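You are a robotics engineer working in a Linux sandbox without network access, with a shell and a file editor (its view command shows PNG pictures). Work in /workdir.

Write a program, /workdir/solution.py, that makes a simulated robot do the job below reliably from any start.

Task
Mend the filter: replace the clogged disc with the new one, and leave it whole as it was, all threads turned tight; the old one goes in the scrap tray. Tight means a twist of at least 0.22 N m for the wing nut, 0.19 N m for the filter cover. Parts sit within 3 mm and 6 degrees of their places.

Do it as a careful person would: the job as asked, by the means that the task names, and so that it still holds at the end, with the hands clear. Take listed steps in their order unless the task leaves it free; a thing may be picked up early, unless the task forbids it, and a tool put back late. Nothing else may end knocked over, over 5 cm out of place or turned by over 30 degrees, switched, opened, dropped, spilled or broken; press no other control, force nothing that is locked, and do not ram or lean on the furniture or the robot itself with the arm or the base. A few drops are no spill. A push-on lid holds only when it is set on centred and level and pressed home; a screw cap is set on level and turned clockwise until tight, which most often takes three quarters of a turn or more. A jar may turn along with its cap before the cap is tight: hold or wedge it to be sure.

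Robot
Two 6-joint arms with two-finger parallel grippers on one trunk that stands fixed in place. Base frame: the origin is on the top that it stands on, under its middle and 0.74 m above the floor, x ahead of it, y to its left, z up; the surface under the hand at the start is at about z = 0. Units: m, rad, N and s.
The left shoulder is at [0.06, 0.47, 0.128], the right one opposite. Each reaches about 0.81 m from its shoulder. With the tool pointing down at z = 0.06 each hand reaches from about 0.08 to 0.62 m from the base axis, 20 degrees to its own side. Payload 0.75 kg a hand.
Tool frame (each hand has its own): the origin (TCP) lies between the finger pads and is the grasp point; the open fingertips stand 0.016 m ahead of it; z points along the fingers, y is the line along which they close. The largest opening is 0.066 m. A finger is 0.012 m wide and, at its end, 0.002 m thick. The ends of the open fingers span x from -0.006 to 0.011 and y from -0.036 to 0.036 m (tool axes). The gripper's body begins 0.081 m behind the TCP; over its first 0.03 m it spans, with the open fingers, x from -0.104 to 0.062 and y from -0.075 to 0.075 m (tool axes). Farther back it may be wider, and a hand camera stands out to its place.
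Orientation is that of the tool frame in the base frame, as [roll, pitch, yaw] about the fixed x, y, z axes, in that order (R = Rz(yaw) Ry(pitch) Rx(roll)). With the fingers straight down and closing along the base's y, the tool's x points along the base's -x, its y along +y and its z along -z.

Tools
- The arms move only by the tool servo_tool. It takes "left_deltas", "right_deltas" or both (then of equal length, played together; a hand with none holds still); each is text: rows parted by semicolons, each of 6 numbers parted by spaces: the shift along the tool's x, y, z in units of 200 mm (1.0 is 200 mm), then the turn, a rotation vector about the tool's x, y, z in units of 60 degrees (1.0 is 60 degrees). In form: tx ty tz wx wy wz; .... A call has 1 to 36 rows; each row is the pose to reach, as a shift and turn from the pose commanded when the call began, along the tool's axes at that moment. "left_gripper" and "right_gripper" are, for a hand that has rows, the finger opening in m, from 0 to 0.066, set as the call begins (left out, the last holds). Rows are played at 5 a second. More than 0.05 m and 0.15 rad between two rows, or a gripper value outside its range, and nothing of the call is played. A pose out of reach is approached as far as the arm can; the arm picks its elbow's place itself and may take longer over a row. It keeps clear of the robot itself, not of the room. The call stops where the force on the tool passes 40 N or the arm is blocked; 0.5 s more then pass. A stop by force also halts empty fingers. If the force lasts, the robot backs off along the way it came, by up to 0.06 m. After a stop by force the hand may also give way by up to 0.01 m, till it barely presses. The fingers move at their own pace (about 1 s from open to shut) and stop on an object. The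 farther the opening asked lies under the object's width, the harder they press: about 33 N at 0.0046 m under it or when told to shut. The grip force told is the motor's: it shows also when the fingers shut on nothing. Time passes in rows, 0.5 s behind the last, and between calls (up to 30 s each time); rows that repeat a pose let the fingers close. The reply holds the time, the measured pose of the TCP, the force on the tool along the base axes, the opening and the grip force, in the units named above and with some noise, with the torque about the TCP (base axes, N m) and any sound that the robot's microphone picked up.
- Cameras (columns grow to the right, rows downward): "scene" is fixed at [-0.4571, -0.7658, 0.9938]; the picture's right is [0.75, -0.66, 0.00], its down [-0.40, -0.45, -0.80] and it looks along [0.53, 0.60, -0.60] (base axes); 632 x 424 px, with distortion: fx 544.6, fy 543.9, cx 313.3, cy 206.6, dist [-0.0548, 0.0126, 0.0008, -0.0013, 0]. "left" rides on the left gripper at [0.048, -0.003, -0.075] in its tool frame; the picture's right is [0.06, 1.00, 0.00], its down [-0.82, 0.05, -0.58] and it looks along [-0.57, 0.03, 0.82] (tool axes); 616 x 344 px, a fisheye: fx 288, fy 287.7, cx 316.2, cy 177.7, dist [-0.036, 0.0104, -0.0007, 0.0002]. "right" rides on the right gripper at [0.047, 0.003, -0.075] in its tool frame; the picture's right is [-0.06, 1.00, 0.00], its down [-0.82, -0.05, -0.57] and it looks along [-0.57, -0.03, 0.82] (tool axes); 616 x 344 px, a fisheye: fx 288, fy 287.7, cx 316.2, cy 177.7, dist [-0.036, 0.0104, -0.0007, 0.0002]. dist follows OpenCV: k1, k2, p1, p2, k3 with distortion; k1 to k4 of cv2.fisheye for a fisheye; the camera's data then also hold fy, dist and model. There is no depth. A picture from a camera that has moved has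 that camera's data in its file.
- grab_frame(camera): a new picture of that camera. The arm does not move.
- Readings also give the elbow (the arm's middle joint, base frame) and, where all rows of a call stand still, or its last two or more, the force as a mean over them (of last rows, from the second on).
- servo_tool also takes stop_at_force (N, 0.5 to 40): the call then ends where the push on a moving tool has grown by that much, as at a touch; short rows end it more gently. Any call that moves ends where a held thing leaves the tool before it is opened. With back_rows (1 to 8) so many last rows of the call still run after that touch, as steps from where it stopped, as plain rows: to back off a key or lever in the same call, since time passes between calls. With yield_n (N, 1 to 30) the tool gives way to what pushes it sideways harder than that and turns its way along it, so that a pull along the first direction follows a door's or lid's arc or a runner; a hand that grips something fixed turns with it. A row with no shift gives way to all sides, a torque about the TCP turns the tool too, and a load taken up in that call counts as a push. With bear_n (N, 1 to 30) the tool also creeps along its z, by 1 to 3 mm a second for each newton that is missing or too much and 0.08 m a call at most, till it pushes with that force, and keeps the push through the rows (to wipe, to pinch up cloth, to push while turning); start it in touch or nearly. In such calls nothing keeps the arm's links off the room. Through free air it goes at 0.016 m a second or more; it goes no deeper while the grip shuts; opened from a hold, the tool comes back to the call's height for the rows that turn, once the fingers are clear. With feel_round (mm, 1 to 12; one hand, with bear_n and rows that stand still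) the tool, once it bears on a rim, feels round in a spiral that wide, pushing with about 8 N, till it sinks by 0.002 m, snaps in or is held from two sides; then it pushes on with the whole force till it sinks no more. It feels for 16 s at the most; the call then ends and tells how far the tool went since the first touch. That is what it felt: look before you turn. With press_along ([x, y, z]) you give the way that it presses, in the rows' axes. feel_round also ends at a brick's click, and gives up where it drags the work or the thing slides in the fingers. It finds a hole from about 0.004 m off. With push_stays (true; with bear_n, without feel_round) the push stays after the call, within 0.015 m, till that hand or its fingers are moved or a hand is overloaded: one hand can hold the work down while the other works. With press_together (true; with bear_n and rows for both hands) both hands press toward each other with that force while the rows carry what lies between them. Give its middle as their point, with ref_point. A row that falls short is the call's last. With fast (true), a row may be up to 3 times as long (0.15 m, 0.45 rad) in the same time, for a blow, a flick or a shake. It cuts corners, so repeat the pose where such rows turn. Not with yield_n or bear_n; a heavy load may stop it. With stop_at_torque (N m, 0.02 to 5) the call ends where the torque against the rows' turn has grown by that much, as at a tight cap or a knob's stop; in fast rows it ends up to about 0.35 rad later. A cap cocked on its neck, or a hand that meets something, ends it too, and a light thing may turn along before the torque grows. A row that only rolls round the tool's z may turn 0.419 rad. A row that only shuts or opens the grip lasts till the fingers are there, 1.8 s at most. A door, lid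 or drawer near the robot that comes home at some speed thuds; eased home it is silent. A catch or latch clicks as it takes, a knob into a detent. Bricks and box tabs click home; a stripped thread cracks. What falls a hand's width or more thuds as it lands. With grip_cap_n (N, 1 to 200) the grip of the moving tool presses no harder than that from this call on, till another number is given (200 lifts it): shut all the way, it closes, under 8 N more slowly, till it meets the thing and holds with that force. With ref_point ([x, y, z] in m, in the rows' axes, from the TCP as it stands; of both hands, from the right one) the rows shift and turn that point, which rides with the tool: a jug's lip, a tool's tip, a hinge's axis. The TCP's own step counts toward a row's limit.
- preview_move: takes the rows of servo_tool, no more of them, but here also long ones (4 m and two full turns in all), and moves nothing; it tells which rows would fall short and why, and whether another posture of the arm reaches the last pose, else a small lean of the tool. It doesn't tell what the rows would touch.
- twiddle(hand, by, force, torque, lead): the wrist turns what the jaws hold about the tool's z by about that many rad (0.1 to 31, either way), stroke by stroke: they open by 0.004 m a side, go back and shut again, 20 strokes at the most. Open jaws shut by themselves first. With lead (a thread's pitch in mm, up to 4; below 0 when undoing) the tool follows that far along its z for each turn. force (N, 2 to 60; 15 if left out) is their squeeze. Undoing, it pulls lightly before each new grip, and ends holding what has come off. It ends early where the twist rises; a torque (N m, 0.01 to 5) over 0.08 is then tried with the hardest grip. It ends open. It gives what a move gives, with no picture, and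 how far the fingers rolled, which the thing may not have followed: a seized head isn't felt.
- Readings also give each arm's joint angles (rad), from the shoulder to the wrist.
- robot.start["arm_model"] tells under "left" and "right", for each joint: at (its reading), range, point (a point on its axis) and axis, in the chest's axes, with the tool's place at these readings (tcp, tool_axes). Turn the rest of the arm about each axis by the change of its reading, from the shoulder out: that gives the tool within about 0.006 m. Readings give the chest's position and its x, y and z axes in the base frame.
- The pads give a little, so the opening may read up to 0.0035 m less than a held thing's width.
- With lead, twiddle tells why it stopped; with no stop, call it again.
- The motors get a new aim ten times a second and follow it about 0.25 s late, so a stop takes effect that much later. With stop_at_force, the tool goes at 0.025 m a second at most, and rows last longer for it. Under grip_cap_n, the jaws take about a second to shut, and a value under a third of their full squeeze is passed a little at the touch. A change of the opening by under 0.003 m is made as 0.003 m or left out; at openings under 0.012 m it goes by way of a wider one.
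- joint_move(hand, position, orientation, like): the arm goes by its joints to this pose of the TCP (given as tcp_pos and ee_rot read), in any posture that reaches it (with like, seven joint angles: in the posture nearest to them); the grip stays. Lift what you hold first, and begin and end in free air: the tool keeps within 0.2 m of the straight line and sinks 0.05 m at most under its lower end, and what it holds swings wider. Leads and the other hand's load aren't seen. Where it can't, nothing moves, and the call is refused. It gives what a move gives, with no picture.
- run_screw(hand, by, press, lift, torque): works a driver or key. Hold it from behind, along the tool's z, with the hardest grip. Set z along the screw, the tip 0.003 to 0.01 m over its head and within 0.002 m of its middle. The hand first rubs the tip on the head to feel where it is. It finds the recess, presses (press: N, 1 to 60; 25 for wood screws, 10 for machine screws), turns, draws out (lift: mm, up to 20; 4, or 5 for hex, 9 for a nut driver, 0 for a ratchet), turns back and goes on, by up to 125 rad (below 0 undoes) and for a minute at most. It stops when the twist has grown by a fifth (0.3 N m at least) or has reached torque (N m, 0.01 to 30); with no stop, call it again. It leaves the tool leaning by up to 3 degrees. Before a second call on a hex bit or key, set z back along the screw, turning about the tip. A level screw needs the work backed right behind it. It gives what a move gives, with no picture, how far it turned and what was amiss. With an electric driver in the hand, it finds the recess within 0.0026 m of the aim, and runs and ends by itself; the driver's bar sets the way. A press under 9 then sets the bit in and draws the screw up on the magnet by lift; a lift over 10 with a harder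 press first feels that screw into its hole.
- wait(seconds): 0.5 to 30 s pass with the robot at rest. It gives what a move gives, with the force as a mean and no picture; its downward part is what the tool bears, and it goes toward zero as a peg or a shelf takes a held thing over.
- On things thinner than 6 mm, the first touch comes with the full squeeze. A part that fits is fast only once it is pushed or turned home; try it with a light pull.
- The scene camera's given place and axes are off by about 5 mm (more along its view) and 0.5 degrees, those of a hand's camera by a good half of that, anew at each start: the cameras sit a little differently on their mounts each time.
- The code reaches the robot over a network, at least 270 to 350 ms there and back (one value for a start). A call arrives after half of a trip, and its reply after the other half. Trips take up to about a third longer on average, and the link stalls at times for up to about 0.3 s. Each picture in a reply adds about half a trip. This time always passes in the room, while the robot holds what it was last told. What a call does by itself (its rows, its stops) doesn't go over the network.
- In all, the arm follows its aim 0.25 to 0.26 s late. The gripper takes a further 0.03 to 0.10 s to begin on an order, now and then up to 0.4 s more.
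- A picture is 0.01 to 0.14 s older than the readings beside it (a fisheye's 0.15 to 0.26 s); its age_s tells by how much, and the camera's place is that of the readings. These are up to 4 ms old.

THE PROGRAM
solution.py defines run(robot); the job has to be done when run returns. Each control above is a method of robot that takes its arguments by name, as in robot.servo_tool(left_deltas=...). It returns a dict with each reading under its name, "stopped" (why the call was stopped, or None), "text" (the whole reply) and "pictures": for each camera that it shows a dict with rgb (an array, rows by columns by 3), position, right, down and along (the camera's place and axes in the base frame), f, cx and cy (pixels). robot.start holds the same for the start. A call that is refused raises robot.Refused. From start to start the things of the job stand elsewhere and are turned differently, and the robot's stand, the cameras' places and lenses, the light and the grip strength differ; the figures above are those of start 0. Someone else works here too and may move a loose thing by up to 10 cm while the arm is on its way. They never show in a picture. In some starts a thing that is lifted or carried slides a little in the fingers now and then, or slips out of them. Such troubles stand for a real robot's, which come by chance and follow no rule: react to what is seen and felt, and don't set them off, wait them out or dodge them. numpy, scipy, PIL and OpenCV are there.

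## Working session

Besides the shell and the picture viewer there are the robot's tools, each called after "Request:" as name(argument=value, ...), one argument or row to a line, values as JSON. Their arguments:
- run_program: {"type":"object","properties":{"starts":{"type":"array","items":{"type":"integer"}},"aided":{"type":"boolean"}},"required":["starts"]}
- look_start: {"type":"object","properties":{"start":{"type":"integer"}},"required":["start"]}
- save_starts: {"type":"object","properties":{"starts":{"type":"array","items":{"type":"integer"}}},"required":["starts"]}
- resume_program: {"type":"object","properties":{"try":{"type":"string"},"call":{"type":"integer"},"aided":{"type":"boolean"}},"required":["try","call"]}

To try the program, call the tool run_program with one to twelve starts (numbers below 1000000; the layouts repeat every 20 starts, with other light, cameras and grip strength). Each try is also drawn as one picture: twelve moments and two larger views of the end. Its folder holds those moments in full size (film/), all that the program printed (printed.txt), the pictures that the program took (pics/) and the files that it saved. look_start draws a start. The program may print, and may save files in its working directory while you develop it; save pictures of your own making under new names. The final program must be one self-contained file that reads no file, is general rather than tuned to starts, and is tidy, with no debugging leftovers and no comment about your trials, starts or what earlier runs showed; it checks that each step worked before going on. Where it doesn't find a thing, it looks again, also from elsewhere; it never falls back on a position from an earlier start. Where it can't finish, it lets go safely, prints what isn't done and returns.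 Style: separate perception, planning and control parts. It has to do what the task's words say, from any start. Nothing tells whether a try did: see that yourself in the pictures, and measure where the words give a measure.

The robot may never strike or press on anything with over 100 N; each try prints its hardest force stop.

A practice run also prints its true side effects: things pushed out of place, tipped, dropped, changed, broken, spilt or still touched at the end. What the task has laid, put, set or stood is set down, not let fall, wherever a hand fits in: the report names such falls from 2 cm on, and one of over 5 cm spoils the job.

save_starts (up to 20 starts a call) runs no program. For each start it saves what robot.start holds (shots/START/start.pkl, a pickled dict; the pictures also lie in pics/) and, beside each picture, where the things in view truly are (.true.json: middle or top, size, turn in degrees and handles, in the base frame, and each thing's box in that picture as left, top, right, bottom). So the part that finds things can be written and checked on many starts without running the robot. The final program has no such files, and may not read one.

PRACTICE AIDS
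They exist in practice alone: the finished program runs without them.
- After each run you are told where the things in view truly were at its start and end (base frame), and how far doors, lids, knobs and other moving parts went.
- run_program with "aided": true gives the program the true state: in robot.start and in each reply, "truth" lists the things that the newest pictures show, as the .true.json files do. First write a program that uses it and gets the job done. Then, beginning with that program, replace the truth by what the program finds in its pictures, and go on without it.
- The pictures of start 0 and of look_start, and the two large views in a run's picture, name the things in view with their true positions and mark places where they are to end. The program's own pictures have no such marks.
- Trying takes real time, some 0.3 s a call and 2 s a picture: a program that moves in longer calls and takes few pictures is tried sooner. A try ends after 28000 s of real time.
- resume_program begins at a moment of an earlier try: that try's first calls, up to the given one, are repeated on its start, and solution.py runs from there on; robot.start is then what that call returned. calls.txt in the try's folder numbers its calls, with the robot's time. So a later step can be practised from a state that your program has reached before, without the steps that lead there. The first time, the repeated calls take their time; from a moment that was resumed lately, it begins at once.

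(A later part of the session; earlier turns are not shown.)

```bash
cd /workdir/src; cat p2_calibration.py p2z_things.py
```

```text
# ----------------------------------------------------------------------------
# Perception: calibration of the arms against the grain of the bench
# ----------------------------------------------------------------------------

def bench_grid(step, level=0.0):
    """The middles of the square cells that cover the bench."""
    x, y = np.meshgrid(*(np.arange(low + step / 2, high, step) for low, high in (BENCH_X, BENCH_Y)), indexing="ij")
    return np.stack([x, y, 0 * x + level], -1)


def refined(coarse, factor):
    return cv2.resize(coarse.astype(np.float32), None, fx=factor, fy=factor, interpolation=cv2.INTER_LINEAR)


def bench_texture(view, board):
    """The bench's grain as seen from straight above, in cells of a millimetre, and where that is valid."""
    grid = bench_grid(0.005)
    rays, height = grid - view.position, view.position[2]
    usable = (rays ** 2).sum(-1) < 0.003 * height * view.focal[0]
    if board is not None:
        usable &= np.minimum(board.distance(grid), board.distance(grid - rays * BOARD_TOP / height)) > 0.015
    wood = cv2.morphologyEx(cv2.medianBlur(Colours(view.tints).wood.astype(np.uint8), 3), cv2.MORPH_CLOSE, np.ones((4, 4)))
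    pixels = refined(view.project(grid), 5)
    valid = (view.sample(cv2.erode(wood, np.ones((7, 7)), borderValue=0), pixels) > 0) & (refined(usable, 5) > 0.5)
    gray = view.sample(np.log(view.rgb[..., :2].mean(2, dtype=np.float32) + 8), pixels)
    weight = valid.astype(np.float32)

    def blur(sigma):
        return cv2.GaussianBlur(gray * weight, (0, 0), sigma) / (cv2.GaussianBlur(weight, (0, 0), sigma) + 1e-6)

    return np.round(127 * np.tanh((blur(1) - blur(5)) * weight / 0.03)).astype(np.int8), valid


def match_textures(first, second, reach, half=20):
    """Patches of one top view found in another: cell, shift in cells, weight matrix."""
    shared = cv2.boxFilter((first[1] & second[1]).view(np.uint8), cv2.CV_32F, (2 * half + 1, 2 * half + 1))
    margin, stride = half + reach, 40 if reach > 8 else 28
    cells = np.argwhere(shared[margin:-margin:stride, margin:-margin:stride] > 0.8) * stride + margin
    for i, j in cells:
        area, patch = (texture[i - size:i + size + 1, j - size:j + size + 1].astype(np.float32)
                       for texture, size in ((second[0], margin), (first[0], half)))
        score = cv2.matchTemplate(area, patch, cv2.TM_CCOEFF_NORMED)
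        a, b = np.unravel_index(score.argmax(), score.shape)
        if score[a, b] < 0.5 or not (0 < a < 2 * reach and 0 < b < 2 * reach):
            continue
        s = score[a - 1:a + 2, b - 1:b + 2].astype(float)
        twist = (s[0, 2] + s[2, 0] - s[0, 0] - s[2, 2]) / 4
        curve = np.array([[2 * s[1, 1] - s[0, 1] - s[2, 1], twist], [twist, 2 * s[1, 1] - s[1, 0] - s[1, 2]]])
        sharpness, directions = np.linalg.eigh(curve)
        if sharpness[0] > 1e-4:
            fine = np.linalg.solve(curve, [(s[2, 1] - s[0, 1]) / 2, (s[1, 2] - s[1, 0]) / 2])
            if np.abs(fine).max() < 1:
                yield (i, j), fine + [a - reach, b - reach], (directions * np.sqrt(sharpness / (1.05 - s[1, 1]))).T


def fingertip_pixels(views):
    """The foremost corners of the two open fingers: they stay dark while the room goes by."""
    gray = np.percentile([v.rgb.max(2) for v in views], 70, axis=0).astype(np.float32)
    corners = []
    nominal = transform(np.linalg.inv(views[0].read_pose) @ views[0].tool_read, FINGERTIPS)
    for side, expected in zip((-1, 1), views[0].pixels(nominal)):
        left, top = np.maximum(np.round(expected).astype(int) - 45, 0)
        patch = cv2.resize(gray[top:top + 90, left:left + 90], None, fx=4, fy=4, interpolation=cv2.INTER_LINEAR)
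        labels, count = ndimage.label(patch < np.percentile(patch, [8, 70]).mean())
        if count == 0:
            return None
        finger = labels == 1 + np.argmax(np.bincount(labels.ravel())[1:])
        rows, cols = np.nonzero(finger & ~ndimage.binary_erosion(finger, border_value=1))
        outline = (np.c_[cols, rows] + 0.5) / 4 - 0.5 + [left, top]
        tip = outline[np.argmin(outline[:, 1] + 0.4 * side * outline[:, 0])]
        offset = outline - tip
        distance = np.linalg.norm(offset, axis=1)
        outward = side * offset[:, 0] > offset[:, 1]
        edges = [outline[(distance > 6) & (distance < 30) & outward], outline[(distance > 3) & (distance < 17) & ~outward]]
        if min(map(len, edges)) < 20:
            return None
        normals = np.array([np.linalg.svd(e - e.mean(0), full_matrices=False)[2][1] for e in edges])
        corners.append(np.linalg.solve(normals, [n @ e.mean(0) for n, e in zip(normals, edges)]))
        if np.linalg.norm(corners[-1] - tip) > 6:
            return None
    return np.array(corners)


class ArmErrors:
    """What an arm's readings miss: a zero offset for each joint, and the seat of its camera."""

    SPREAD = np.r_[0.02, 0.008, 0.008, 0.06, 0.04, 0.06, [0.004] * 3, [0.006] * 3]

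    def __init__(self, kinematics):
        self.kinematics = kinematics
        self.values = np.zeros(12)

    @property
    def joints(self):
        return self.values[:6]

    def seat(self):
        return pose(self.values[6:9], rotation(self.values[9:]))

    def place(self, view):
        """Gives a view its true pose; returns how that pose depends on the twelve values."""
        tool = self.kinematics.forward(view.joints + self.joints)
        correction = tool @ np.linalg.inv(self.kinematics.forward(view.joints))
        view.pose = correction @ view.read_pose @ self.seat()
        view.tool = correction @ view.tool_read
        slope = np.zeros((6, 12))
        slope[:, :6] = self.kinematics.jacobian(view.joints + self.joints, view.position)[1]
        slope[:3, 6:9] = slope[3:, 9:] = view.pose[:3, :3]
        return slope


def bench_points(views, slopes, index, rays):
    """Where camera rays meet the bench, and how that moves with the arms' errors."""
    poses = np.array([v.pose for v in views])[index]
    rays = np.einsum("nij,nj->ni", poses[:, :3, :3], rays)
    reach = rays * -poses[:, 2:3, 3] / rays[:, 2:]
    flatten = np.zeros((len(index), 2, 3))
    flatten[:, :, :2], flatten[:, :, 2] = np.eye(2), -rays[:, :2] / rays[:, 2:]
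    swing = np.cross(np.eye(3), reach[:, None]).transpose(0, 2, 1)
    return (poses[:, :3, 3] + reach)[:, :2], np.concatenate([flatten, flatten @ swing], 2) @ slopes[index]


def calibrate(errors, views, board, reaches):
    """Fits the errors of the arms so that all views agree on the bench and on the fingertips.

    Returns the median disagreement in m, or None if the views have too little in common."""
    step, hands = 0.001, list(errors)
    corner = np.array([BENCH_X[0], BENCH_Y[0]]) + step / 2
    prior = np.tile(ArmErrors.SPREAD ** -2.0, len(hands))
    own = {hand: [v for v in views if v.hand == hand] for hand in hands}
    tips = {hand: fingertip_pixels(own[hand]) for hand in hands if len(own[hand]) > 2}

    def place_all():
        slopes = np.zeros((len(views), 6, len(prior)))
        for n, view in enumerate(views):
            first = 12 * hands.index(view.hand)
            slopes[n, :, first:first + 12] = errors[view.hand].place(view)
        return slopes

    def tip_terms(hand):
        view = own[hand][0]
        local = np.mean([transform(np.linalg.inv(v.pose) @ v.tool, FINGERTIPS) for v in own[hand]], 0)
        moves = np.concatenate([np.tile(np.eye(3), (2, 1, 1)), np.cross(np.eye(3), local[:, None])], 1)
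        slope = np.zeros((4, len(prior)))
        first = 12 * hands.index(hand) + 6
        change = view.pixels(local[:, None] - 1e-5 * moves) - view.pixels(local)[:, None]
        slope[:, first:first + 6] = change.transpose(0, 2, 1).reshape(4, 6) / 1e-5
        return (view.pixels(local) - tips[hand]).ravel(), slope

    for reach in reaches:
        place_all()
        textures = [bench_texture(view, board) for view in views]
        matches = []
        for i, one in enumerate(views):
            for j, other in enumerate(views[:i]):
                for cell, shift, weight in match_textures(textures[i], textures[j], reach):
                    here, there = (at(corner + step * np.add(cell, offset), 0) for offset in (0, shift))
                    matches.append((i, j, (here - one.position) @ one.pose[:3, :3],
                                    (there - other.position) @ other.pose[:3, :3], weight))
        if len(matches) < 150:
            return None
        first, second, first_rays, second_rays, weights = map(np.array, zip(*matches))
        for round_ in range(12):
            slopes = place_all()
            a, slope_a = bench_points(views, slopes, first, first_rays)
            b, slope_b = bench_points(views, slopes, second, second_rays)
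            scale = max(0.4, 0.3 * reach * 0.7 ** round_) * step
            miss = np.einsum("nij,nj->ni", weights, a - b) / scale
            trust = 0.2 / np.sqrt(1 + (miss ** 2).sum(1))
            rows = [(weights @ (slope_a - slope_b) * (trust / scale)[:, None, None]).reshape(-1, len(prior))]
            misses = [(miss * trust[:, None]).ravel()]
            for hand in tips:
                if tips[hand] is not None:
                    tip_miss, tip_slope = tip_terms(hand)
                    rows.append(tip_slope)
                    misses.append(tip_miss)
            A, values = np.vstack(rows), np.concatenate([errors[hand].values for hand in hands])
            values -= np.linalg.solve(A.T @ A + np.diag(prior), A.T @ np.concatenate(misses) + prior * values)
            for n, hand in enumerate(hands):
                errors[hand].values = values[12 * n:12 * n + 12]
    place_all()
    return float(np.median(np.linalg.norm(a - b, axis=1)))


# ----------------------------------------------------------------------------
# The things of the job
# ----------------------------------------------------------------------------

class Shape:
    """A part's form, measured from its foot: convex solids, and the rims that show on its upper faces.

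    A rim is a radius and a height; a negative radius is the rim of a hole."""

    def __init__(self, solids, rims=()):
        self.solids, self.rims = solids, rims
        points = np.vstack(solids)
        self.height, self.radius = points[:, 2].max(), np.hypot(points[:, 0], points[:, 1]).max()

    def edges(self, eye):
        """Points on the edges that can be seen from `eye`, and the edges' directions."""
        found = [silhouette(self.solids, eye)]
        for radius, height in self.rims:
            rim = circle(abs(radius), 48 if radius > 0 else 32)
            if radius > 0:
                rim = rim[rim[:, :2] @ eye[:2] > 1.5 * radius ** 2]
            if eye[2] > height + 0.02:
                found.append((rim + [0, 0, height], np.cross([0, 0, -1], rim) / radius))
        return [np.vstack(column) for column in zip(*found)]


class Thread:
    """A right-hand thread: its pitch, its length, the twist that makes it tight, and half of the widest stroke."""

    def __init__(self, pitch, length, tight, swing):
        self.pitch, self.length, self.tight, self.swing = pitch, length, tight, swing
        self.strokes = int(1.5 * length / pitch * np.pi / swing) + 3


class Part:
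    """A loose part: what it looks like, how it is held, where it belongs, and where it was last seen."""

    def __init__(self, name, shape, colour, seat, hold=0.0095, width=0.0443, tilts=(0.35, 0.5), thread=None, winged=False):
        self.name, self.shape, self.colour, self.seat = name, shape, colour, seat
        self.hold, self.width, self.tilts, self.thread, self.winged = hold, width, tilts, thread, winged
        self.pose, self.done = None, False

    @property
    def foot(self):
        return self.pose[:3, 3]


DISC = Shape([cylinder(0.023, 0, 0.014)], [(0.0228, 0.014), (-0.008, 0.014)])
RING = Shape([cylinder(0.023, 0, 0.0117)], [(0.0228, 0.0115), (-0.0082, 0.012)])
NUT = Shape([cylinder(0.0137, 0, 0.003), cylinder(0.0079, 0, 0.018), box(0.0412, 0.0055, 0.0043, 0.0197)],
            [(-0.0044, 0.018)])
COVER = Shape([np.vstack([cylinder(0.0283, 0.125, 0.127), circle(0.02) + [0, 0, 0.133]]),
               np.vstack([cylinder(0.0185, 0.13, 0.146), circle(0.017) + [0, 0, 0.148]])])
WHOLE_COVER = Shape(COVER.solids + [cylinder(0.0297, 0, 0.014)])

BOARD_SIZE, TRAY_SIZE = (0.22, 0.09), (0.14, 0.11)
TRAY_FLOOR, TRAY_RIM = 0.004, 0.025
NECK_FOOT, NECK_TOP, SPINDLE_TOP = 0.05, 0.066, 0.166
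LAYERS = 5


def new_cover():
    return Part("filter cover", COVER, "dark", NECK_FOOT, hold=0.1385, width=0.0373, tilts=(0.4,),
                thread=Thread(0.003, 0.009, 0.19, 2.6))


def new_nut():
    return Part("wing nut", NUT, "pale", NECK_TOP + LAYERS * DISC.height + 0.012, width=0.041, tilts=(0.0,),
                thread=Thread(0.00125, 0.008, 0.22, np.pi / 2), winged=True)


def new_ring():
    return Part("pressure ring", RING, "plain", NECK_TOP + LAYERS * DISC.height, hold=0.009)


def new_disc(colour, layer):
    name = {"red": "new", "dull": "clogged"}.get(colour, colour)
    return Part(f"{name} disc", DISC, colour, NECK_TOP + layer * DISC.height)
```

```bash
cd /workdir/src; cat p3_shapes.py p4_scene.py
```

```text
# ----------------------------------------------------------------------------
# Perception: finding shapes in pictures
# ----------------------------------------------------------------------------

class TopView:
    """One level above the bench as seen from straight above, pieced together from pictures.

    `share` tells for each of the named colours how much every cell looks like it."""

    STEP = 0.002

    def __init__(self, views, level, *names):
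        self.grid, coarse = bench_grid(self.STEP, level), bench_grid(5 * self.STEP, level)
        total, votes = 0, dict.fromkeys(names, 0)
        for view in views:
            pixels = refined(view.project(coarse), 5)
            steep = refined((view.position[2] - level) / np.linalg.norm(coarse - view.position, axis=-1), 5)
            weight, colours = view.sees(pixels) * (steep > 0.3) * steep ** 4, view.colours(pixels)
            total = total + weight
            votes = {name: votes[name] + weight * getattr(colours, name) for name in names}
        self.share = {name: votes[name] / (total + 1e-6) for name in names}
        self.seen = (total > 1e-3).astype(np.float32)

    def match(self, inside, around, shape, reach, angles=(0.0,)):
        """For every cell, how well a shape fits there, and at which angle.

        `shape(x, y)` gives two masks: where the colour `inside` should be, and where the colour `around`."""
        span = np.arange(-round(reach / self.STEP), round(reach / self.STEP) + 1) * self.STEP
        x, y = np.meshgrid(span, span, indexing="ij")
        scores = []
        for angle in angles:
            c, s = heading(angle)
            score = 1.0
            for name, mask in zip((inside, around), shape(c * x + s * y, c * y - s * x)):
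                kernel = (mask / mask.sum()).astype(np.float32)
                hits, seen = (cv2.filter2D(a.astype(np.float32), -1, kernel, borderType=cv2.BORDER_CONSTANT)
                              for a in (self.share[name] * self.seen, self.seen))
                score = score * np.maximum(hits, 0) / np.maximum(seen, 0.7)
            scores.append(score)
        return np.max(scores, 0), np.asarray(angles)[np.argmax(scores, 0)]

    def peaks(self, score, least, spacing=0.03):
        """The cells at which a score has its peaks, the best first."""
        top = score >= ndimage.maximum_filter(score, int(2 * spacing / self.STEP) + 1)
        found = []
        for cell in sorted(map(tuple, np.argwhere(top & (score > least))), key=lambda cell: -score[cell]):
            if all(np.linalg.norm(self.grid[cell] - self.grid[other]) > spacing for other in found):
                found.append(cell)
        return found


def silhouette(solids, eye, spacing=0.0015):
    """Points on the outline of a group of convex solids, seen from `eye`, and the outline's direction there."""
    ahead = np.mean([solid.mean(0) for solid in solids], 0) - eye
    axes = np.linalg.svd(ahead[None])[2]
    axes *= np.sign(axes[0] @ ahead)
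    axes[2] = np.cross(axes[0], axes[1])

    def flat(points):
        local = (points - eye) @ axes.T
        return local[:, 1:] / local[:, :1]

    hulls = [spatial.ConvexHull(flat(solid)) for solid in solids]
    points, directions = [], []
    for solid, hull in zip(solids, hulls):
        corners = solid[np.r_[hull.vertices, hull.vertices[0]]]
        steps = np.diff(corners, axis=0)
        lengths = np.linalg.norm(steps, axis=1)
        ends = np.cumsum(lengths)
        marks = np.arange(spacing / 2, ends[-1], spacing)
        edge = np.searchsorted(ends, marks)
        along = steps[edge] / lengths[edge, None]
        found = corners[edge + 1] - along * (ends[edge] - marks)[:, None]
        free = np.ones(len(found), bool)
        for other in hulls:
            if other is not hull:
                free &= (flat(found) @ other.equations[:, :2].T + other.equations[:, 2]).max(1) > 1e-3
        points.append(found[free])
        directions.append(along[free])
    return np.vstack(points), np.vstack(directions)


def edge_offsets(view, colour, pixels, normals, reach):
    """How far along each normal a patch of the colour ends, how plainly, and whether that place is in view."""
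    marks = np.arange(-reach - 3, reach + 3.1, 0.5)
    lines = pixels[:, None] + marks[:, None] * normals[:, None]
    kernel = np.array([[1, 1, 1, 1, 0.7, 0, -0.7, -1, -1, -1, -1]], np.float32) / 4.7
    colours = view.colours(lines)
    likeness = getattr(colours, colour)
    inside = cv2.filter2D(likeness, -1, np.maximum(kernel, 0))
    contrast = np.linalg.norm(cv2.filter2D(colours.tones, -1, kernel), axis=-1)
    steps = np.maximum(cv2.filter2D(likeness, -1, kernel), 0.7 * inside * contrast / (contrast + 0.3))
    clear = cv2.erode(view.sees(lines).view(np.uint8), np.ones((1, 7))) > 0
    steps, clear, marks = (steps * clear)[:, 5:-5], clear[:, 5:-5], marks[5:-5]
    best = 1 + np.argmax((steps * (1 - 0.3 * np.abs(marks) / reach))[:, 1:-1], 1)
    before, peak, after = (steps[np.arange(len(best)), best + k] for k in (-1, 0, 1))
    fine = np.clip((after - before) / np.maximum(2 * (2 * peak - before - after), 1e-6), -1, 1)
    return marks[best] + 0.5 * fine, peak, clear[:, len(marks) // 2]


class Fit:
    """The pose at which a shape's outline agrees best with the edges of its colour in some pictures.

    `freedom` tells how far the guess may be off: three shifts and three turns, along the base's axes
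    or along `axes`. A seventh value takes up by how much the colour bleeds over its edges.
    What lies behind the convex solid `screen` is left out.
    `quality` is the share of the visible outline that found its edge."""

    BLEED = 0.8

    def __init__(self, views, shape, colour, guess, freedom, axes=np.eye(3), reach=0.006, screen=None):
        moves = np.kron(np.eye(2), axes) * np.asarray(freedom, float)
        middle = np.mean([solid.mean(0) for solid in shape.solids], 0)
        values = np.zeros(7)

        def pose_of(values):
            change = moves @ values[:6]
            turned = rotation(change[3:]) @ guess[:3, :3]
            return pose(transform(guess, middle) + change[:3] - turned @ middle, turned)

        for narrow in (1, 1, 0.6, 0.6, 0.35, 0.35, 0.2, 0.2, 0.2):
            self.pose = pose_of(values)
            rows, misses, weights, hits, visible, total = [], [], [], 0, 0, 0
            for view in views:
                points, directions = shape.edges(transform(np.linalg.inv(self.pose), view.position))
                pixels = view.project(transform(self.pose, points))
                along = view.project(transform(self.pose, points + 1e-4 * directions)) - pixels
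                normals = along[:, ::-1] * [1, -1] / (np.linalg.norm(along, axis=1, keepdims=True) + 1e-9)
                scale = view.focal[0] / np.linalg.norm(transform(self.pose, middle) - view.position)
                window = max(2, round(reach * narrow * scale))
                offset, step, clear = edge_offsets(view, colour, pixels + normals * self.BLEED * values[6], normals, window)
                if screen is not None:
                    sides = spatial.ConvexHull(view.project(screen)).equations
                    clear &= (pixels @ sides[:, :2].T + sides[:, 2]).max(1) > 2
                moved = [view.project(transform(pose_of(values + 1e-3 * unit), points)) for unit in np.eye(7)[:6]]
                slopes = [((m - pixels) * normals).sum(1) / 1e-3 for m in moved]
                rows.append(np.stack(slopes + [np.full(len(points), self.BLEED)], 1))
                misses.append(offset)
                weights.append(clear * ramp(step, 0.15, 0.5) / (1 + (offset / (0.4 * window)) ** 2))
                hits += (clear & (step > 0.25) & (np.abs(offset) < 1 + 0.0004 * scale)).sum()
                visible, total = visible + clear.sum(), total + len(points)
            A, miss, weight = np.vstack(rows), np.concatenate(misses), 0.3 * np.concatenate(weights)
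            values += np.linalg.solve(A.T * weight @ A + np.eye(7), A.T @ (weight * miss) - values)
        self.pose = pose_of(values)
        self.quality = hits / max(visible, 0.5 * total / len(views))


# ----------------------------------------------------------------------------
# Perception: the things on the bench
# ----------------------------------------------------------------------------

def box_distance(x, y, size):
    return np.maximum(np.abs(x) - size[0] / 2, np.abs(y) - size[1] / 2)


def find_filter(views):
    """The filter's axis and the direction of its pipes, from the dark pipes and the cover above them."""
    def pipes(x, y):
        distance = np.minimum(box_distance(x, y, (0.2, 0.03)), np.hypot(x, y) - 0.031)
        return distance < -0.003, (distance > 0.008) & (distance < 0.035)

    def flange(x, y):
        return np.hypot(x, y) < 0.025, np.abs(np.hypot(x, y) - 0.05) < 0.012

    low, high = (TopView(views, level, "dark", "wood") for level in (0.025, NECK_FOOT + 0.13))
    score, angle = low.match("dark", "wood", pipes, 0.14, np.radians(np.arange(0, 180, 6)))
    score = score * high.match("dark", "wood", flange, 0.07)[0]
    for cell in low.peaks(score, 0.1)[:4]:
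        guess = upright(at(low.grid[cell], NECK_FOOT))
        fit = Fit(views, COVER, "dark", guess, [0.01, 0.01, 0.002, 0, 0, 0], reach=0.012)
        note('filter', score[cell], fit.quality, fit.pose[:3, 3] * 1000)  #DEV
        if fit.quality > 0.55:
            return upright(at(fit.pose[:3, 3], 0), angle[cell])
    raise Trouble("the filter is not to be seen")


def find_tray(views):
    def outline(x, y):
        distance = box_distance(x, y, TRAY_SIZE)
        return (distance > -0.02) & (distance < -0.003), (distance > 0.004) & (distance < 0.016)

    top = TopView(views, TRAY_RIM - 0.005, "plain", "wood")
    score, angle = top.match("plain", "wood", outline, 0.12, np.radians(np.arange(0, 180, 5)))
    cells = top.peaks(score, 0.68)
    note('tray', score.max(), [top.grid[c] * 1000 for c in cells])  #DEV
    return upright(at(top.grid[cells[0]], 0), angle[cells[0]]) if cells else None


def find_leaflet(bare, grid):
    """The front edge of the large thing that stands at the back of the bench: its two ends, right to left."""
    labels, count = ndimage.label(ndimage.binary_opening(~bare & (grid[..., 0] > 0.22), iterations=2))
    sizes = np.bincount(labels.ravel())[1:] * TopView.STEP ** 2
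    if count == 0 or sizes.max() < 0.005:
        return None
    points = grid[labels == 1 + sizes.argmax()][:, :2]
    corners = cv2.approxPolyDP(points[spatial.ConvexHull(points).vertices].astype(np.float32), 0.006, True)[:, 0]
    edges = np.roll(corners, -1, 0) - corners
    front = np.argmin(edges[:, 1])
    return corners[front] + edges[front], corners[front]


def spindle_above(part, guess):
    """The piece of the spindle that stands out of a disc or of the ring, and hides some of it."""
    if part.thread or guess[2, 3] < NECK_FOOT:
        return None
    return cylinder(0.008, guess[2, 3] + part.shape.height + 0.002, SPINDLE_TOP) + at(guess[:3, 3], 0)


def fit_level(views, part, guess, slack=0.0005):
    """The best fit of a part that stands level near a guess; its height may be off by `slack`."""
    freedom = [0.007, 0.007, slack, 0, 0, 0.3 * part.winged]
    yaws = np.radians(range(0, 180, 30)) if part.winged else [0]
    fits = [Fit(views, part.shape, part.colour, upright(guess[:3, 3], yaw_of(guess) + yaw), freedom,
                reach=reach, screen=spindle_above(part, guess)) for yaw in yaws for reach in (0.004, 0.008)]
    best = max(fits, key=lambda fit: fit.quality)
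    note('fit', part.name, guess[:3, 3] * 1000, (best.pose[:3, 3] - guess[:3, 3]) * 1000, round(np.degrees(yaw_of(best.pose))), round(best.quality, 2))  #DEV
    record('fit', part, views, guess, best)  #DEV
    return best


def fit_held(view, part, grasp):
    """The pose of a held part in the tool's frame, or None."""
    freedom, shape = [0.003, 0.0005, 0.003, 0.005, 0.08, 0.02], WHOLE_COVER if part.shape is COVER else part.shape
    fits = [Fit([view], shape, part.colour, view.tool @ grasp, freedom, view.tool[:3, :3], reach) for reach in (0.003, 0.006, 0.011)]
    best = max(fits, key=lambda fit: round(fit.quality / 0.04))
    found = np.linalg.inv(view.tool) @ best.pose
    note('held', part.name, pose_gap(found, grasp) * [1000, 1000, 1000, 57.3, 57.3, 57.3], [round(f.quality, 2) for f in fits])  #DEV
    record('held', part, [view], view.tool @ grasp, best)  #DEV
    return found if best.quality > 0.6 else None


def colour_patches(views, part):
    """The places at which something of the part's colour and size stands on the bench, the likeliest first."""
    size = 0.006 if part.winged else 0.02

    def outline(x, y):
        return np.hypot(x, y) < size, np.abs(np.hypot(x, y) - part.shape.radius - 0.01) < 0.004

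    top = TopView(views, part.shape.height - 0.004 - 0.014 * (part.shape is COVER), part.colour, "wood")
    score = top.match(part.colour, "wood", outline, 0.05)[0]
    return [top.grid[cell][:2] for cell in top.peaks(score, 0.15, 0.02)]


def search(views, scene, part):
    """Where a part stands, on the filter or elsewhere, or None."""
    fits = []
    if part.pose is not None:
        for rise in (0, part.thread.length) if part.thread else (0,):
            fits.append(fit_level(views, part, raised(scene.filter, part.seat + rise), 0.003))
        fits = [fit for fit in fits if np.linalg.norm(fit.pose[:2, 3] - scene.axis) < 0.005]
    others = [other.foot[:2] for other in scene.parts if other is not part and other.pose is not None]
    places = [xy for xy in colour_patches(views, part) if all(np.linalg.norm(xy - other) > 0.02 for other in others)]
    fits += [fit_level(views, part, upright(at(xy, scene.floor_at(xy)))) for xy in places[:5]]
    best = max(fits, key=lambda fit: fit.quality, default=None)
    return best.pose if best and best.quality > 0.7 else None


def colour_share(view, points, name):
    """How much the points that are in view look like a colour, or None if few of them are in view."""
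    pixels = view.project(points)
    seen = view.sees(pixels)
    return float(getattr(view.colours(pixels), name)[seen].mean()) if seen.mean() > 0.15 else None


def top_colour(view, top):
    """The colour of the disc whose upper face has its middle at `top`."""
    face = np.vstack([circle(radius, 36) for radius in (0.013, 0.016, 0.019)]) + top
    shares = {name: colour_share(view, face, name) or 0 for name in ("yellow", "blue")}
    note('top', shares)  #DEV
    best = max(shares, key=shares.get)
    return best if shares[best] > 0.35 else "dull"


def over_tray(view, xy):
    """Whether the tray's floor shows all round a place."""
    floor = np.vstack([circle(radius) for radius in (0.03, 0.035, 0.04)]) + at(xy, TRAY_FLOOR)
    wood = colour_share(view, floor, "wood")
    note('over tray', wood)  #DEV
    return wood is not None and wood < 0.12
```

```bash
cd /workdir/src; cat p5_plan.py p6_arm.py
```

```text
# ----------------------------------------------------------------------------
# Planning: room, grasps, places and routes
# ----------------------------------------------------------------------------

class Block:
    """An upright obstacle: a box with rounded corners, whose front (toward its -x) may lean back."""

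    def __init__(self, place, top, radius=0.0, size=(0.0, 0.0), lean=0.0):
        self.inverse = np.linalg.inv(upright(at(place[:3, 3], 0), yaw_of(place)))
        self.top, self.radius, self.half, self.lean = top, radius, np.array(size) / 2, lean

    def distance(self, points):
        local = transform(self.inverse, points)
        aside = np.linalg.norm(np.maximum(np.abs(local[..., :2]) - self.half, 0), axis=-1) - self.radius
        above = local[..., 2] - self.top
        gap = np.where((aside > 0) & (above > 0), np.hypot(aside, above), np.maximum(aside, above))
        if self.lean:
            gap = np.maximum(gap, local[..., 2] * np.sin(self.lean) - (local[..., 0] + self.half[0]) * np.cos(self.lean))
        return gap


class Scene:
    """What is known to stand on the bench."""

    def __init__(self):
        self.filter = self.tray = self.leaflet = self.free = None
        self.parts, self.shunned = [], []
        self.robot = [Block(upright([0, 0, 0]), 0.1, 0.047),
                      Block(upright([-0.1, 0, 0], np.pi), 0.7, size=(0.3, 0.06), lean=0.38),
                      Block(upright([0.06, 0.47, 0]), 0.15, 0.12), Block(upright([0.06, -0.47, 0]), 0.15, 0.12)]

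    @property
    def axis(self):
        return self.filter[:2, 3]

    def on_filter(self, part):
        return np.linalg.norm(part.foot[:2] - self.axis) < 0.012 and part.foot[2] > 0.04

    def map_bench(self, views):
        """Notes where the bench is bare, and where the leaflet stands."""
        top = TopView(views, 0.0, "wood")
        bare = ~ndimage.binary_opening(top.share["wood"] < 0.35, iterations=2, border_value=1)
        self.free = ndimage.distance_transform_edt(np.pad(bare, 1))[1:-1, 1:-1] * top.STEP
        known = Block(self.tray, 1, size=TRAY_SIZE).distance(top.grid) < 0.012
        known |= Block(self.filter, 1, size=BOARD_SIZE).distance(top.grid) < 0.01
        ends = find_leaflet(bare | known | (top.seen == 0), top.grid)
        if ends is not None:
            along = ends[1] - ends[0]
            inward = np.arctan2(-along[0], along[1])
            middle = (ends[0] + ends[1]) / 2 + 0.1 * heading(inward)
            self.leaflet = Block(upright(at(middle, 0), inward), 0.27, size=(0.2, np.linalg.norm(along) + 0.01), lean=0.4)
            note('leaflet', ends, np.degrees(inward))  #DEV

    def bare_around(self, xy):
        return self.free[tuple(((np.asarray(xy) - [BENCH_X[0], BENCH_Y[0]]) / TopView.STEP).astype(int))]

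    def floor_at(self, xy):
        """The height of what a thing at this place would stand on."""
        for place, size, level in ((self.filter, BOARD_SIZE, BOARD_TOP), (self.tray, TRAY_SIZE, TRAY_FLOOR)):
            if Block(place, 1, size=size).distance(at(xy, 0)) <= 0:
                return level
        return 0.0

    def blocks(self, but=None):
        blocks = self.robot + ([self.leaflet] if self.leaflet else [])
        if self.filter is not None:
            blocks += [Block(self.filter, BOARD_TOP, size=BOARD_SIZE), Block(self.filter, 0.046, 0.018, (0.17, 0)),
                       Block(self.filter, NECK_TOP, 0.031), Block(self.filter, SPINDLE_TOP, 0.008)]
        if self.tray is not None:
            length, width = TRAY_SIZE
            for side in (-0.5, 0.5):
                blocks += [Block(self.tray @ upright([0, side * (width - 0.006), 0]), TRAY_RIM, 0.003, (length, 0)),
                           Block(self.tray @ upright([side * (length - 0.006), 0, 0]), TRAY_RIM, 0.003, (0, width))]
        for part in self.parts:
            if part is not but and part.pose is not None:
                place = self.filter if self.on_filter(part) else part.pose
                blocks.append(Block(place, part.foot[2] + part.shape.height, part.shape.radius + 0.001))
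        return blocks + self.shunned

    def gaps(self, points, but=None):
        """How far the points stay from each obstacle."""
        return np.array([block.distance(points).min() for block in self.blocks(but)])


def hand_outline(opening):
    """Points on the fingers, the gripper's body, its camera and the wrist, in the tool's frame."""
    fingers = [[x * wide + 0.002, side * (opening / 2 + y * thick), z]
               for wide, thick, z in ((0.007, 0.003, 0.016), (0.012, 0.013, -0.002), (0.017, 0.023, -0.02), (0.028, 0.04, -0.055))
               for x in (-1, 1) for y in (0, 1) for side in (-1, 1)]
    body = [[x, y, z] for x in np.linspace(-0.104, 0.062, 8) for y in np.linspace(-0.075, 0.075, 7) for z in (-0.081, -0.111)
            if abs(y) < 0.06 or abs(x) < 0.045]
    camera = [[0.07, y, -0.07] for y in (-0.02, 0, 0.02)]
    return np.vstack([fingers, body, camera] + [circle(0.05, 12) + [0, 0, z] for z in (-0.16, -0.21)])


def grasp_pose(arm, part, foot, tilt, turn):
    """The tool's pose when its pads hold a part that stands at `foot`."""
    T = arm.pose_at(np.asarray(foot) + [0, 0, part.hold], tilt, turn)
    return pose(T[:3, 3] - PAD_DEPTH * T[:3, 2], T[:3, :3])


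def wing_turn(arm, part, least):
    """The turn, within half a turn above `least`, at which the fingers close on the tips of the wings."""
    return least + (yaw_of(part.pose) + np.pi / 2 - arm.bearing(part.foot) - least) % np.pi


def best_turn(arm, scene, part, foot, tilt, turns=TURNS):
    """The turn at which the hand has most room round a part at `foot`: its cost (infinite if none will do) and the turn."""
    outline = hand_outline(OPEN)
    stretch = 8 * max(0, np.linalg.norm(foot[:2] - arm.kinematics.shoulder[:2]) - 0.52)
    best = np.inf, None
    for turn in turns:
        T = grasp_pose(arm, part, foot, tilt, turn)
        gaps = scene.gaps(transform(T, outline), but=part)
        cost = (ramp(gaps, 0.02, 0) ** 2).sum() + 5 * (gaps < 0.002).sum() + 0.05 * abs(turn) + stretch
        if cost < best[0] and all(arm.reach(raised(T, rise)) is not None for rise in (0, HOVER)):
            best = cost, turn
    return best


def plan_carry(hands, scene, part, foot):
    """The hand, its tilt and its two turns for carrying a part to a place."""
    options = []
    for order, hand in enumerate(hands):
        for tilt in part.tilts:
            (there, first), (back, second) = (best_turn(hand.arm, scene, part, place, tilt) for place in (part.foot, foot))
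            options.append((there + back + 0.5 * tilt + 0.3 * order, hand, tilt, first, second))
    cost, *plan = min(options, key=lambda option: option[0])
    note('plan', part.name, round(cost, 2), plan[0].arm.hand, np.degrees(plan[1:]) if np.isfinite(cost) else '')  #DEV
    if not np.isfinite(cost):
        raise Trouble(f"the {part.name} is out of reach")
    return plan


def parking_place(arm, scene, part, tilt):
    """A bare place on the arm's side with room for the hand: near the filter, but well aside for a tall part."""
    side = np.sign(arm.kinematics.shoulder[1])
    tall = part.shape.height > 0.05
    wanted = np.array([0.25, side * 0.34]) if tall else scene.axis + [-0.02, side * 0.14]
    places = [np.array([x, side * y]) for x in np.arange(0.04, 0.42, 0.015) for y in np.arange(0.0, 0.42, 0.015)]
    for spacing in (0.05, 0.04, 0.028):
        for xy in sorted(places, key=lambda xy: np.linalg.norm(xy - wanted)):
            foot = at(xy, 0)
            if (scene.bare_around(xy) > spacing and scene.gaps(foot[None], but=part).min() > spacing
                    and best_turn(arm, scene, part, foot, tilt, TURNS[:3])[0] < 0.1):
                return foot
    raise Trouble(f"no room to set the {part.name} down")


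def lookouts(arm, spot):
    """Poses from which the hand's camera has a good view of a place, each from another side."""
    for turn in (-1.2, 0.0, 1.2):
        for tilt in (0.0, 0.2, 0.4, 0.6):
            axes = arm.pose_at(spot, tilt, turn)[:3, :3]
            sight = axes @ [-0.3, 0, 0.95]
            camera = spot + sight * (0.34 - spot[2]) / sight[2]
            T = pose(at(camera - axes @ CAMERA_SEAT, 0.27), axes)
            if T[0, 3] > 0.06 and arm.reach(T) is not None:
                yield T
                break


def route(arm, scene, target, outline, but=None):
    """A joint path to a pose: straight up, across as low as there is room, and straight down."""
    start, best = arm.tool, (0.004, None)
    for height in np.arange(max(start[2, 3], target[2, 3]), 0.4, 0.015):
        ends = []
        for T in (start, target):
            across = at(heading(arm.bearing(T[:3, 3]) - np.pi / 2), 0)
            leaning = (pose(at(T[:3, 3], height), rotation(across * lean) @ T[:3, :3]) for lean in (0, 0.2, 0.4, 0.6))
            ends.append(next((T for T in leaning if arm.reach(T) is not None), None))
        if ends[0] is None or ends[1] is None:
            break
        up = arm.line(arm.joints, ends[0])
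        over = arm.swing(up[-1], arm.reach(ends[1]))
        points = np.vstack([transform(arm.kinematics.forward(q + arm.errors.joints), outline) for q in over])
        room = min(scene.gaps(points, but).min(), points[:, 2].min())
        if room > best[0]:
            down = arm.line(over[-1], target)
            best = room, up + over + over[-1:] + down + down[-1:]
        if room > 0.016:
            break
    if best[1] is None:
        raise Trouble("no way to get there")
    return best[1]


# ----------------------------------------------------------------------------
# Control: one arm
# ----------------------------------------------------------------------------

class Link:
    """The robot, and its latest readings."""

    def __init__(self, robot):
        self.robot = robot
        self.reading = robot.start

    def call(self, name, **arguments):
        try:
            reply = getattr(self.robot, name)(**arguments)
        except self.robot.Refused as refusal:
            raise Trouble(f"{name} was refused: {refusal}") from None
        if "left_tcp_pos" in reply:
            self.reading = reply
        return reply


class Drag:
    """How far the soft joints trail their aims, by sag and by friction; refined with every free move."""

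    SAG = np.array([0, 0.0033, 0.0028, 0, 0.003, 0])
    FRICTION = np.array([0.003, 0.004, 0.002, 0.003, 0.003, 0.004])
    LOAD_FRICTION = np.array([0, 0.0018, 0.0015, 0, 0.002, 0])

    def __init__(self, kinematics):
        self.kinematics = kinematics
        self.extra = np.zeros((6, 2))
        self.spread = np.tile(np.eye(2) * 0.004 ** 2, (6, 1, 1))

    def lead(self, q, way):
        """How far each joint's aim has to lie ahead of it to move it the given way (-1, 0, 1)."""
        T, points, axes = self.kinematics.chain(q)
        weights = [((points[1] + points[2]) / 2, 7.8), ((points[2] + points[4]) / 2, 6.9),
                   (T[:3, 3] - 0.12 * T[:3, 2], 8.8)]
        load = np.zeros(6)
        for joint, first in ((1, 0), (2, 1), (4, 2)):
            load[joint] = sum(np.cross(p - points[joint], [0, 0, -w]) @ axes[joint] for p, w in weights[first:])
        friction = np.maximum(self.FRICTION + self.LOAD_FRICTION * np.abs(load) + self.extra[:, 1], 0)
        return self.extra[:, 0] - self.SAG * load + way * friction

    def doubt(self, sag, friction=0.0):
        self.spread += np.diag([sag, friction]) ** 2

    def learn(self, way, miss):
        for joint in np.nonzero(way)[0]:
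            slope = np.array([1, way[joint]])
            gain = self.spread[joint] @ slope / (slope @ self.spread[joint] @ slope + 0.001 ** 2)
            self.extra[joint] += gain * np.clip(miss[joint], -0.03, 0.03)
            self.spread[joint] -= np.outer(gain, slope @ self.spread[joint])


class Arm:
    """Moves a hand to true poses: it allows for the joints' offsets, sag and friction."""

    STILL = 0.0012
    GRAIN = np.array([0.01, 0.01, 0.01, 0.03, 0.03, 0.1])

    def __init__(self, link, hand):
        start = link.robot.start
        self.link, self.hand = link, hand
        self.kinematics = Kinematics(start["arm_model"][hand],
                                     pose(start["chest position"], np.array(start["chest axes"]).T))
        self.errors = ArmErrors(self.kinematics)
        self.drag = Drag(self.kinematics)
        self.aim, self.anchored = self.joints, False

    # -- readings

    def read(self, name):
        return self.link.reading[f"{self.hand}_{name}"]

    @property
    def tool_read(self):
        return pose(self.read("tcp_pos"), Rotation.from_euler("xyz", self.read("ee_rot")).as_matrix())

    @property
    def joints(self):
        """The joint readings, sharpened by the finer reading of the tool's position."""
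        q = np.array(self.read("joint angles"))[Kinematics.JOINTS]
        T, J = self.kinematics.jacobian(q)
        trust = np.array([5, 5, 5, 0.4, 0.4, 0.4])
        A = J * trust[:, None]
        return q + np.linalg.solve(A.T @ A + np.eye(6), A.T @ (pose_gap(self.tool_read, T) * trust))

    @property
    def tool(self):
        return self.kinematics.forward(self.joints + self.errors.joints)

    @property
    def width(self):
        return self.read("grip_width")

    @property
    def twist(self):
        """The torque about the vertical that the wrist's motor reports."""
        return self.read("moment")[2]

    def look(self):
        """A picture of the hand's camera, taken at rest and placed at its true pose."""
        for _ in range(3):
            before = self.tool_read[:3, 3]
            self.link.call("wait", seconds=0.5)
            if np.linalg.norm(self.tool_read[:3, 3] - before) < 0.002:
                break
        view = View(self.link.call("grab_frame", camera=self.hand)["pictures"][self.hand])
        view.hand, view.joints, view.tool_read, view.width = self.hand, self.joints, self.tool_read, self.width
        self.errors.place(view)
        return view

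    # -- poses

    def bearing(self, point):
        return self.kinematics.bearing(point)

    def pose_at(self, point, tilt=0.0, turn=0.0, roll=0.0):
        """The tool at a point with its fingers down, leaning forward by `tilt`.

        Forward is away from the shoulder, turned by `turn` about the vertical."""
        axes = rotation([0, 0, self.bearing(point) + turn]) @ rotation([0, -tilt, 0]) @ np.diag([-1.0, 1, -1])
        return pose(point, axes @ rotation([0, 0, roll]))

    def reach(self, target):
        """Joint readings at which the tool truly has this pose, or None if it is out of reach."""
        q = self.kinematics.reach(target)
        return None if q is None else q - self.errors.joints

    def solve(self, target, seed=None):
        """The like for a pose close to known joint readings."""
        seed = self.joints if seed is None else seed
        q = self.kinematics.inverse(target, seed + self.errors.joints)
        return None if q is None else q - self.errors.joints

    # -- motion

    def anchor(self):
        """Sets the commanded pose, from which all rows count, to a known value. For free air only."""
        aim = self.joints + self.drag.lead(self.joints, 0)
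        T = self.kinematics.forward(aim)
        self.link.call("joint_move", hand=self.hand, position=T[:3, 3].tolist(), like=self.read("joint angles"),
                       orientation=Rotation.from_matrix(T[:3, :3]).as_euler("xyz").tolist())
        self.aim, self.anchored = aim, True

    def play(self, aims, **options):
        """Plays joint aims as rows of one call."""
        base = np.linalg.inv(self.kinematics.forward(self.aim))
        steps = [base @ self.kinematics.forward(aim) for aim in aims]
        rows = [np.r_[T[:3, 3] / 0.2, rotation_vector(T[:3, :3]) / (np.pi / 3)] for T in steps]
        options[f"{self.hand}_deltas"] = "; ".join(" ".join(f"{v:.5f}" for v in row) for row in rows)
        reply = self.link.call("servo_tool", **options)
        self.aim = aims[-1]
        if reply["stopped"]:
            self.aim, self.anchored = self.joints, False
            self.drag.doubt(0.005)
        return reply

    def drive(self, path, learn=True, **options):
        """Leads the joints along a path of joint readings."""
        start = q = self.joints
        aim, way, aims = self.aim, np.zeros(6), []
        for goal in path:
            moving = np.abs(goal - q) > self.STILL
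            way = np.where(moving, np.sign(goal - q), way)
            q = np.where(moving, goal, q)
            aim = np.where(way != 0, q + self.drag.lead(q, way), aim)
            aims.append(aim)
        for first in range(0, len(aims), 36):
            reply = self.play(aims[first:first + 36], **options)
            if reply["stopped"]:
                return reply
        travel = min(np.abs(q - start)[:5].max(), 0.5)
        self.drag.doubt(0.0005 + 0.006 * travel, 0.0003 + 0.003 * travel)
        if learn:
            self.drag.learn(way, q - self.joints)
        return reply

    def line(self, q, target, step=0.025, turn=0.1):
        """Joint path along which the tool goes straight to the target."""
        start = self.kinematics.forward(q + self.errors.joints)
        gap = pose_gap(target, start)
        count = int(max(1, np.ceil(np.linalg.norm(gap[:3]) / step), np.ceil(np.linalg.norm(gap[3:]) / turn)))
        path = []
        for part in np.arange(1, count + 1) / count:
            q = self.solve(pose(start[:3, 3] + gap[:3] * part, rotation(gap[3:] * part) @ start[:3, :3]), q)
            if q is None:
                raise Trouble("out of reach")
            path.append(q)
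        return path

    def swing(self, start, end, step=0.03, turn=0.11):
        """Joint path on which all joints go evenly from one set of readings to another."""
        poses = [self.kinematics.forward(q) for q in np.linspace(start, end, 21)]
        gaps = np.array([pose_gap(b, a) for a, b in zip(poses, poses[1:])])
        rows = 20 * max(np.linalg.norm(gaps[:, :3], axis=1).max() / step, np.linalg.norm(gaps[:, 3:], axis=1).max() / turn)
        return list(np.linspace(start, end, int(rows) + 2)[1:])

    def move(self, *targets, step=0.025, **options):
        path = []
        for target in targets:
            path += self.line(path[-1] if path else self.joints, target, step)
        return self.drive(path + path[-1:], **options)

    def settle(self, target, tolerance=0.0007, tries=5):
        """Closes in on a pose; the light wrist joints take up what the heavy ones leave over."""
        for _ in range(tries):
            q = self.joints
            T, J = self.kinematics.jacobian(q + self.errors.joints)
            gap = pose_gap(target, T)
            allowed = np.array([tolerance, tolerance, 2 * tolerance, 0.012, 0.012, 0.03])
            if np.all(np.abs(gap) < allowed):
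                return True
            A = J / allowed[:, None]
            change = np.linalg.solve(A.T @ A + np.diag(self.GRAIN ** -2.0), A.T @ (gap / allowed))
            self.drive([q + change] * 2)
        return False

    def spin(self, roll, turn=0.38, **options):
        """Turns the last joint alone to the given reading, by `turn` in each row."""
        start = self.joints
        end = np.r_[start[:5], roll]
        count = int(abs(roll - start[5]) / turn) + 1
        return self.drive([start + (end - start) * part for part in np.r_[np.linspace(0, 1, count + 1)[1:], 1]], **options)

    def grip(self, width, **options):
        options[f"{self.hand}_gripper"] = width
        return self.play([self.aim], **options)
```

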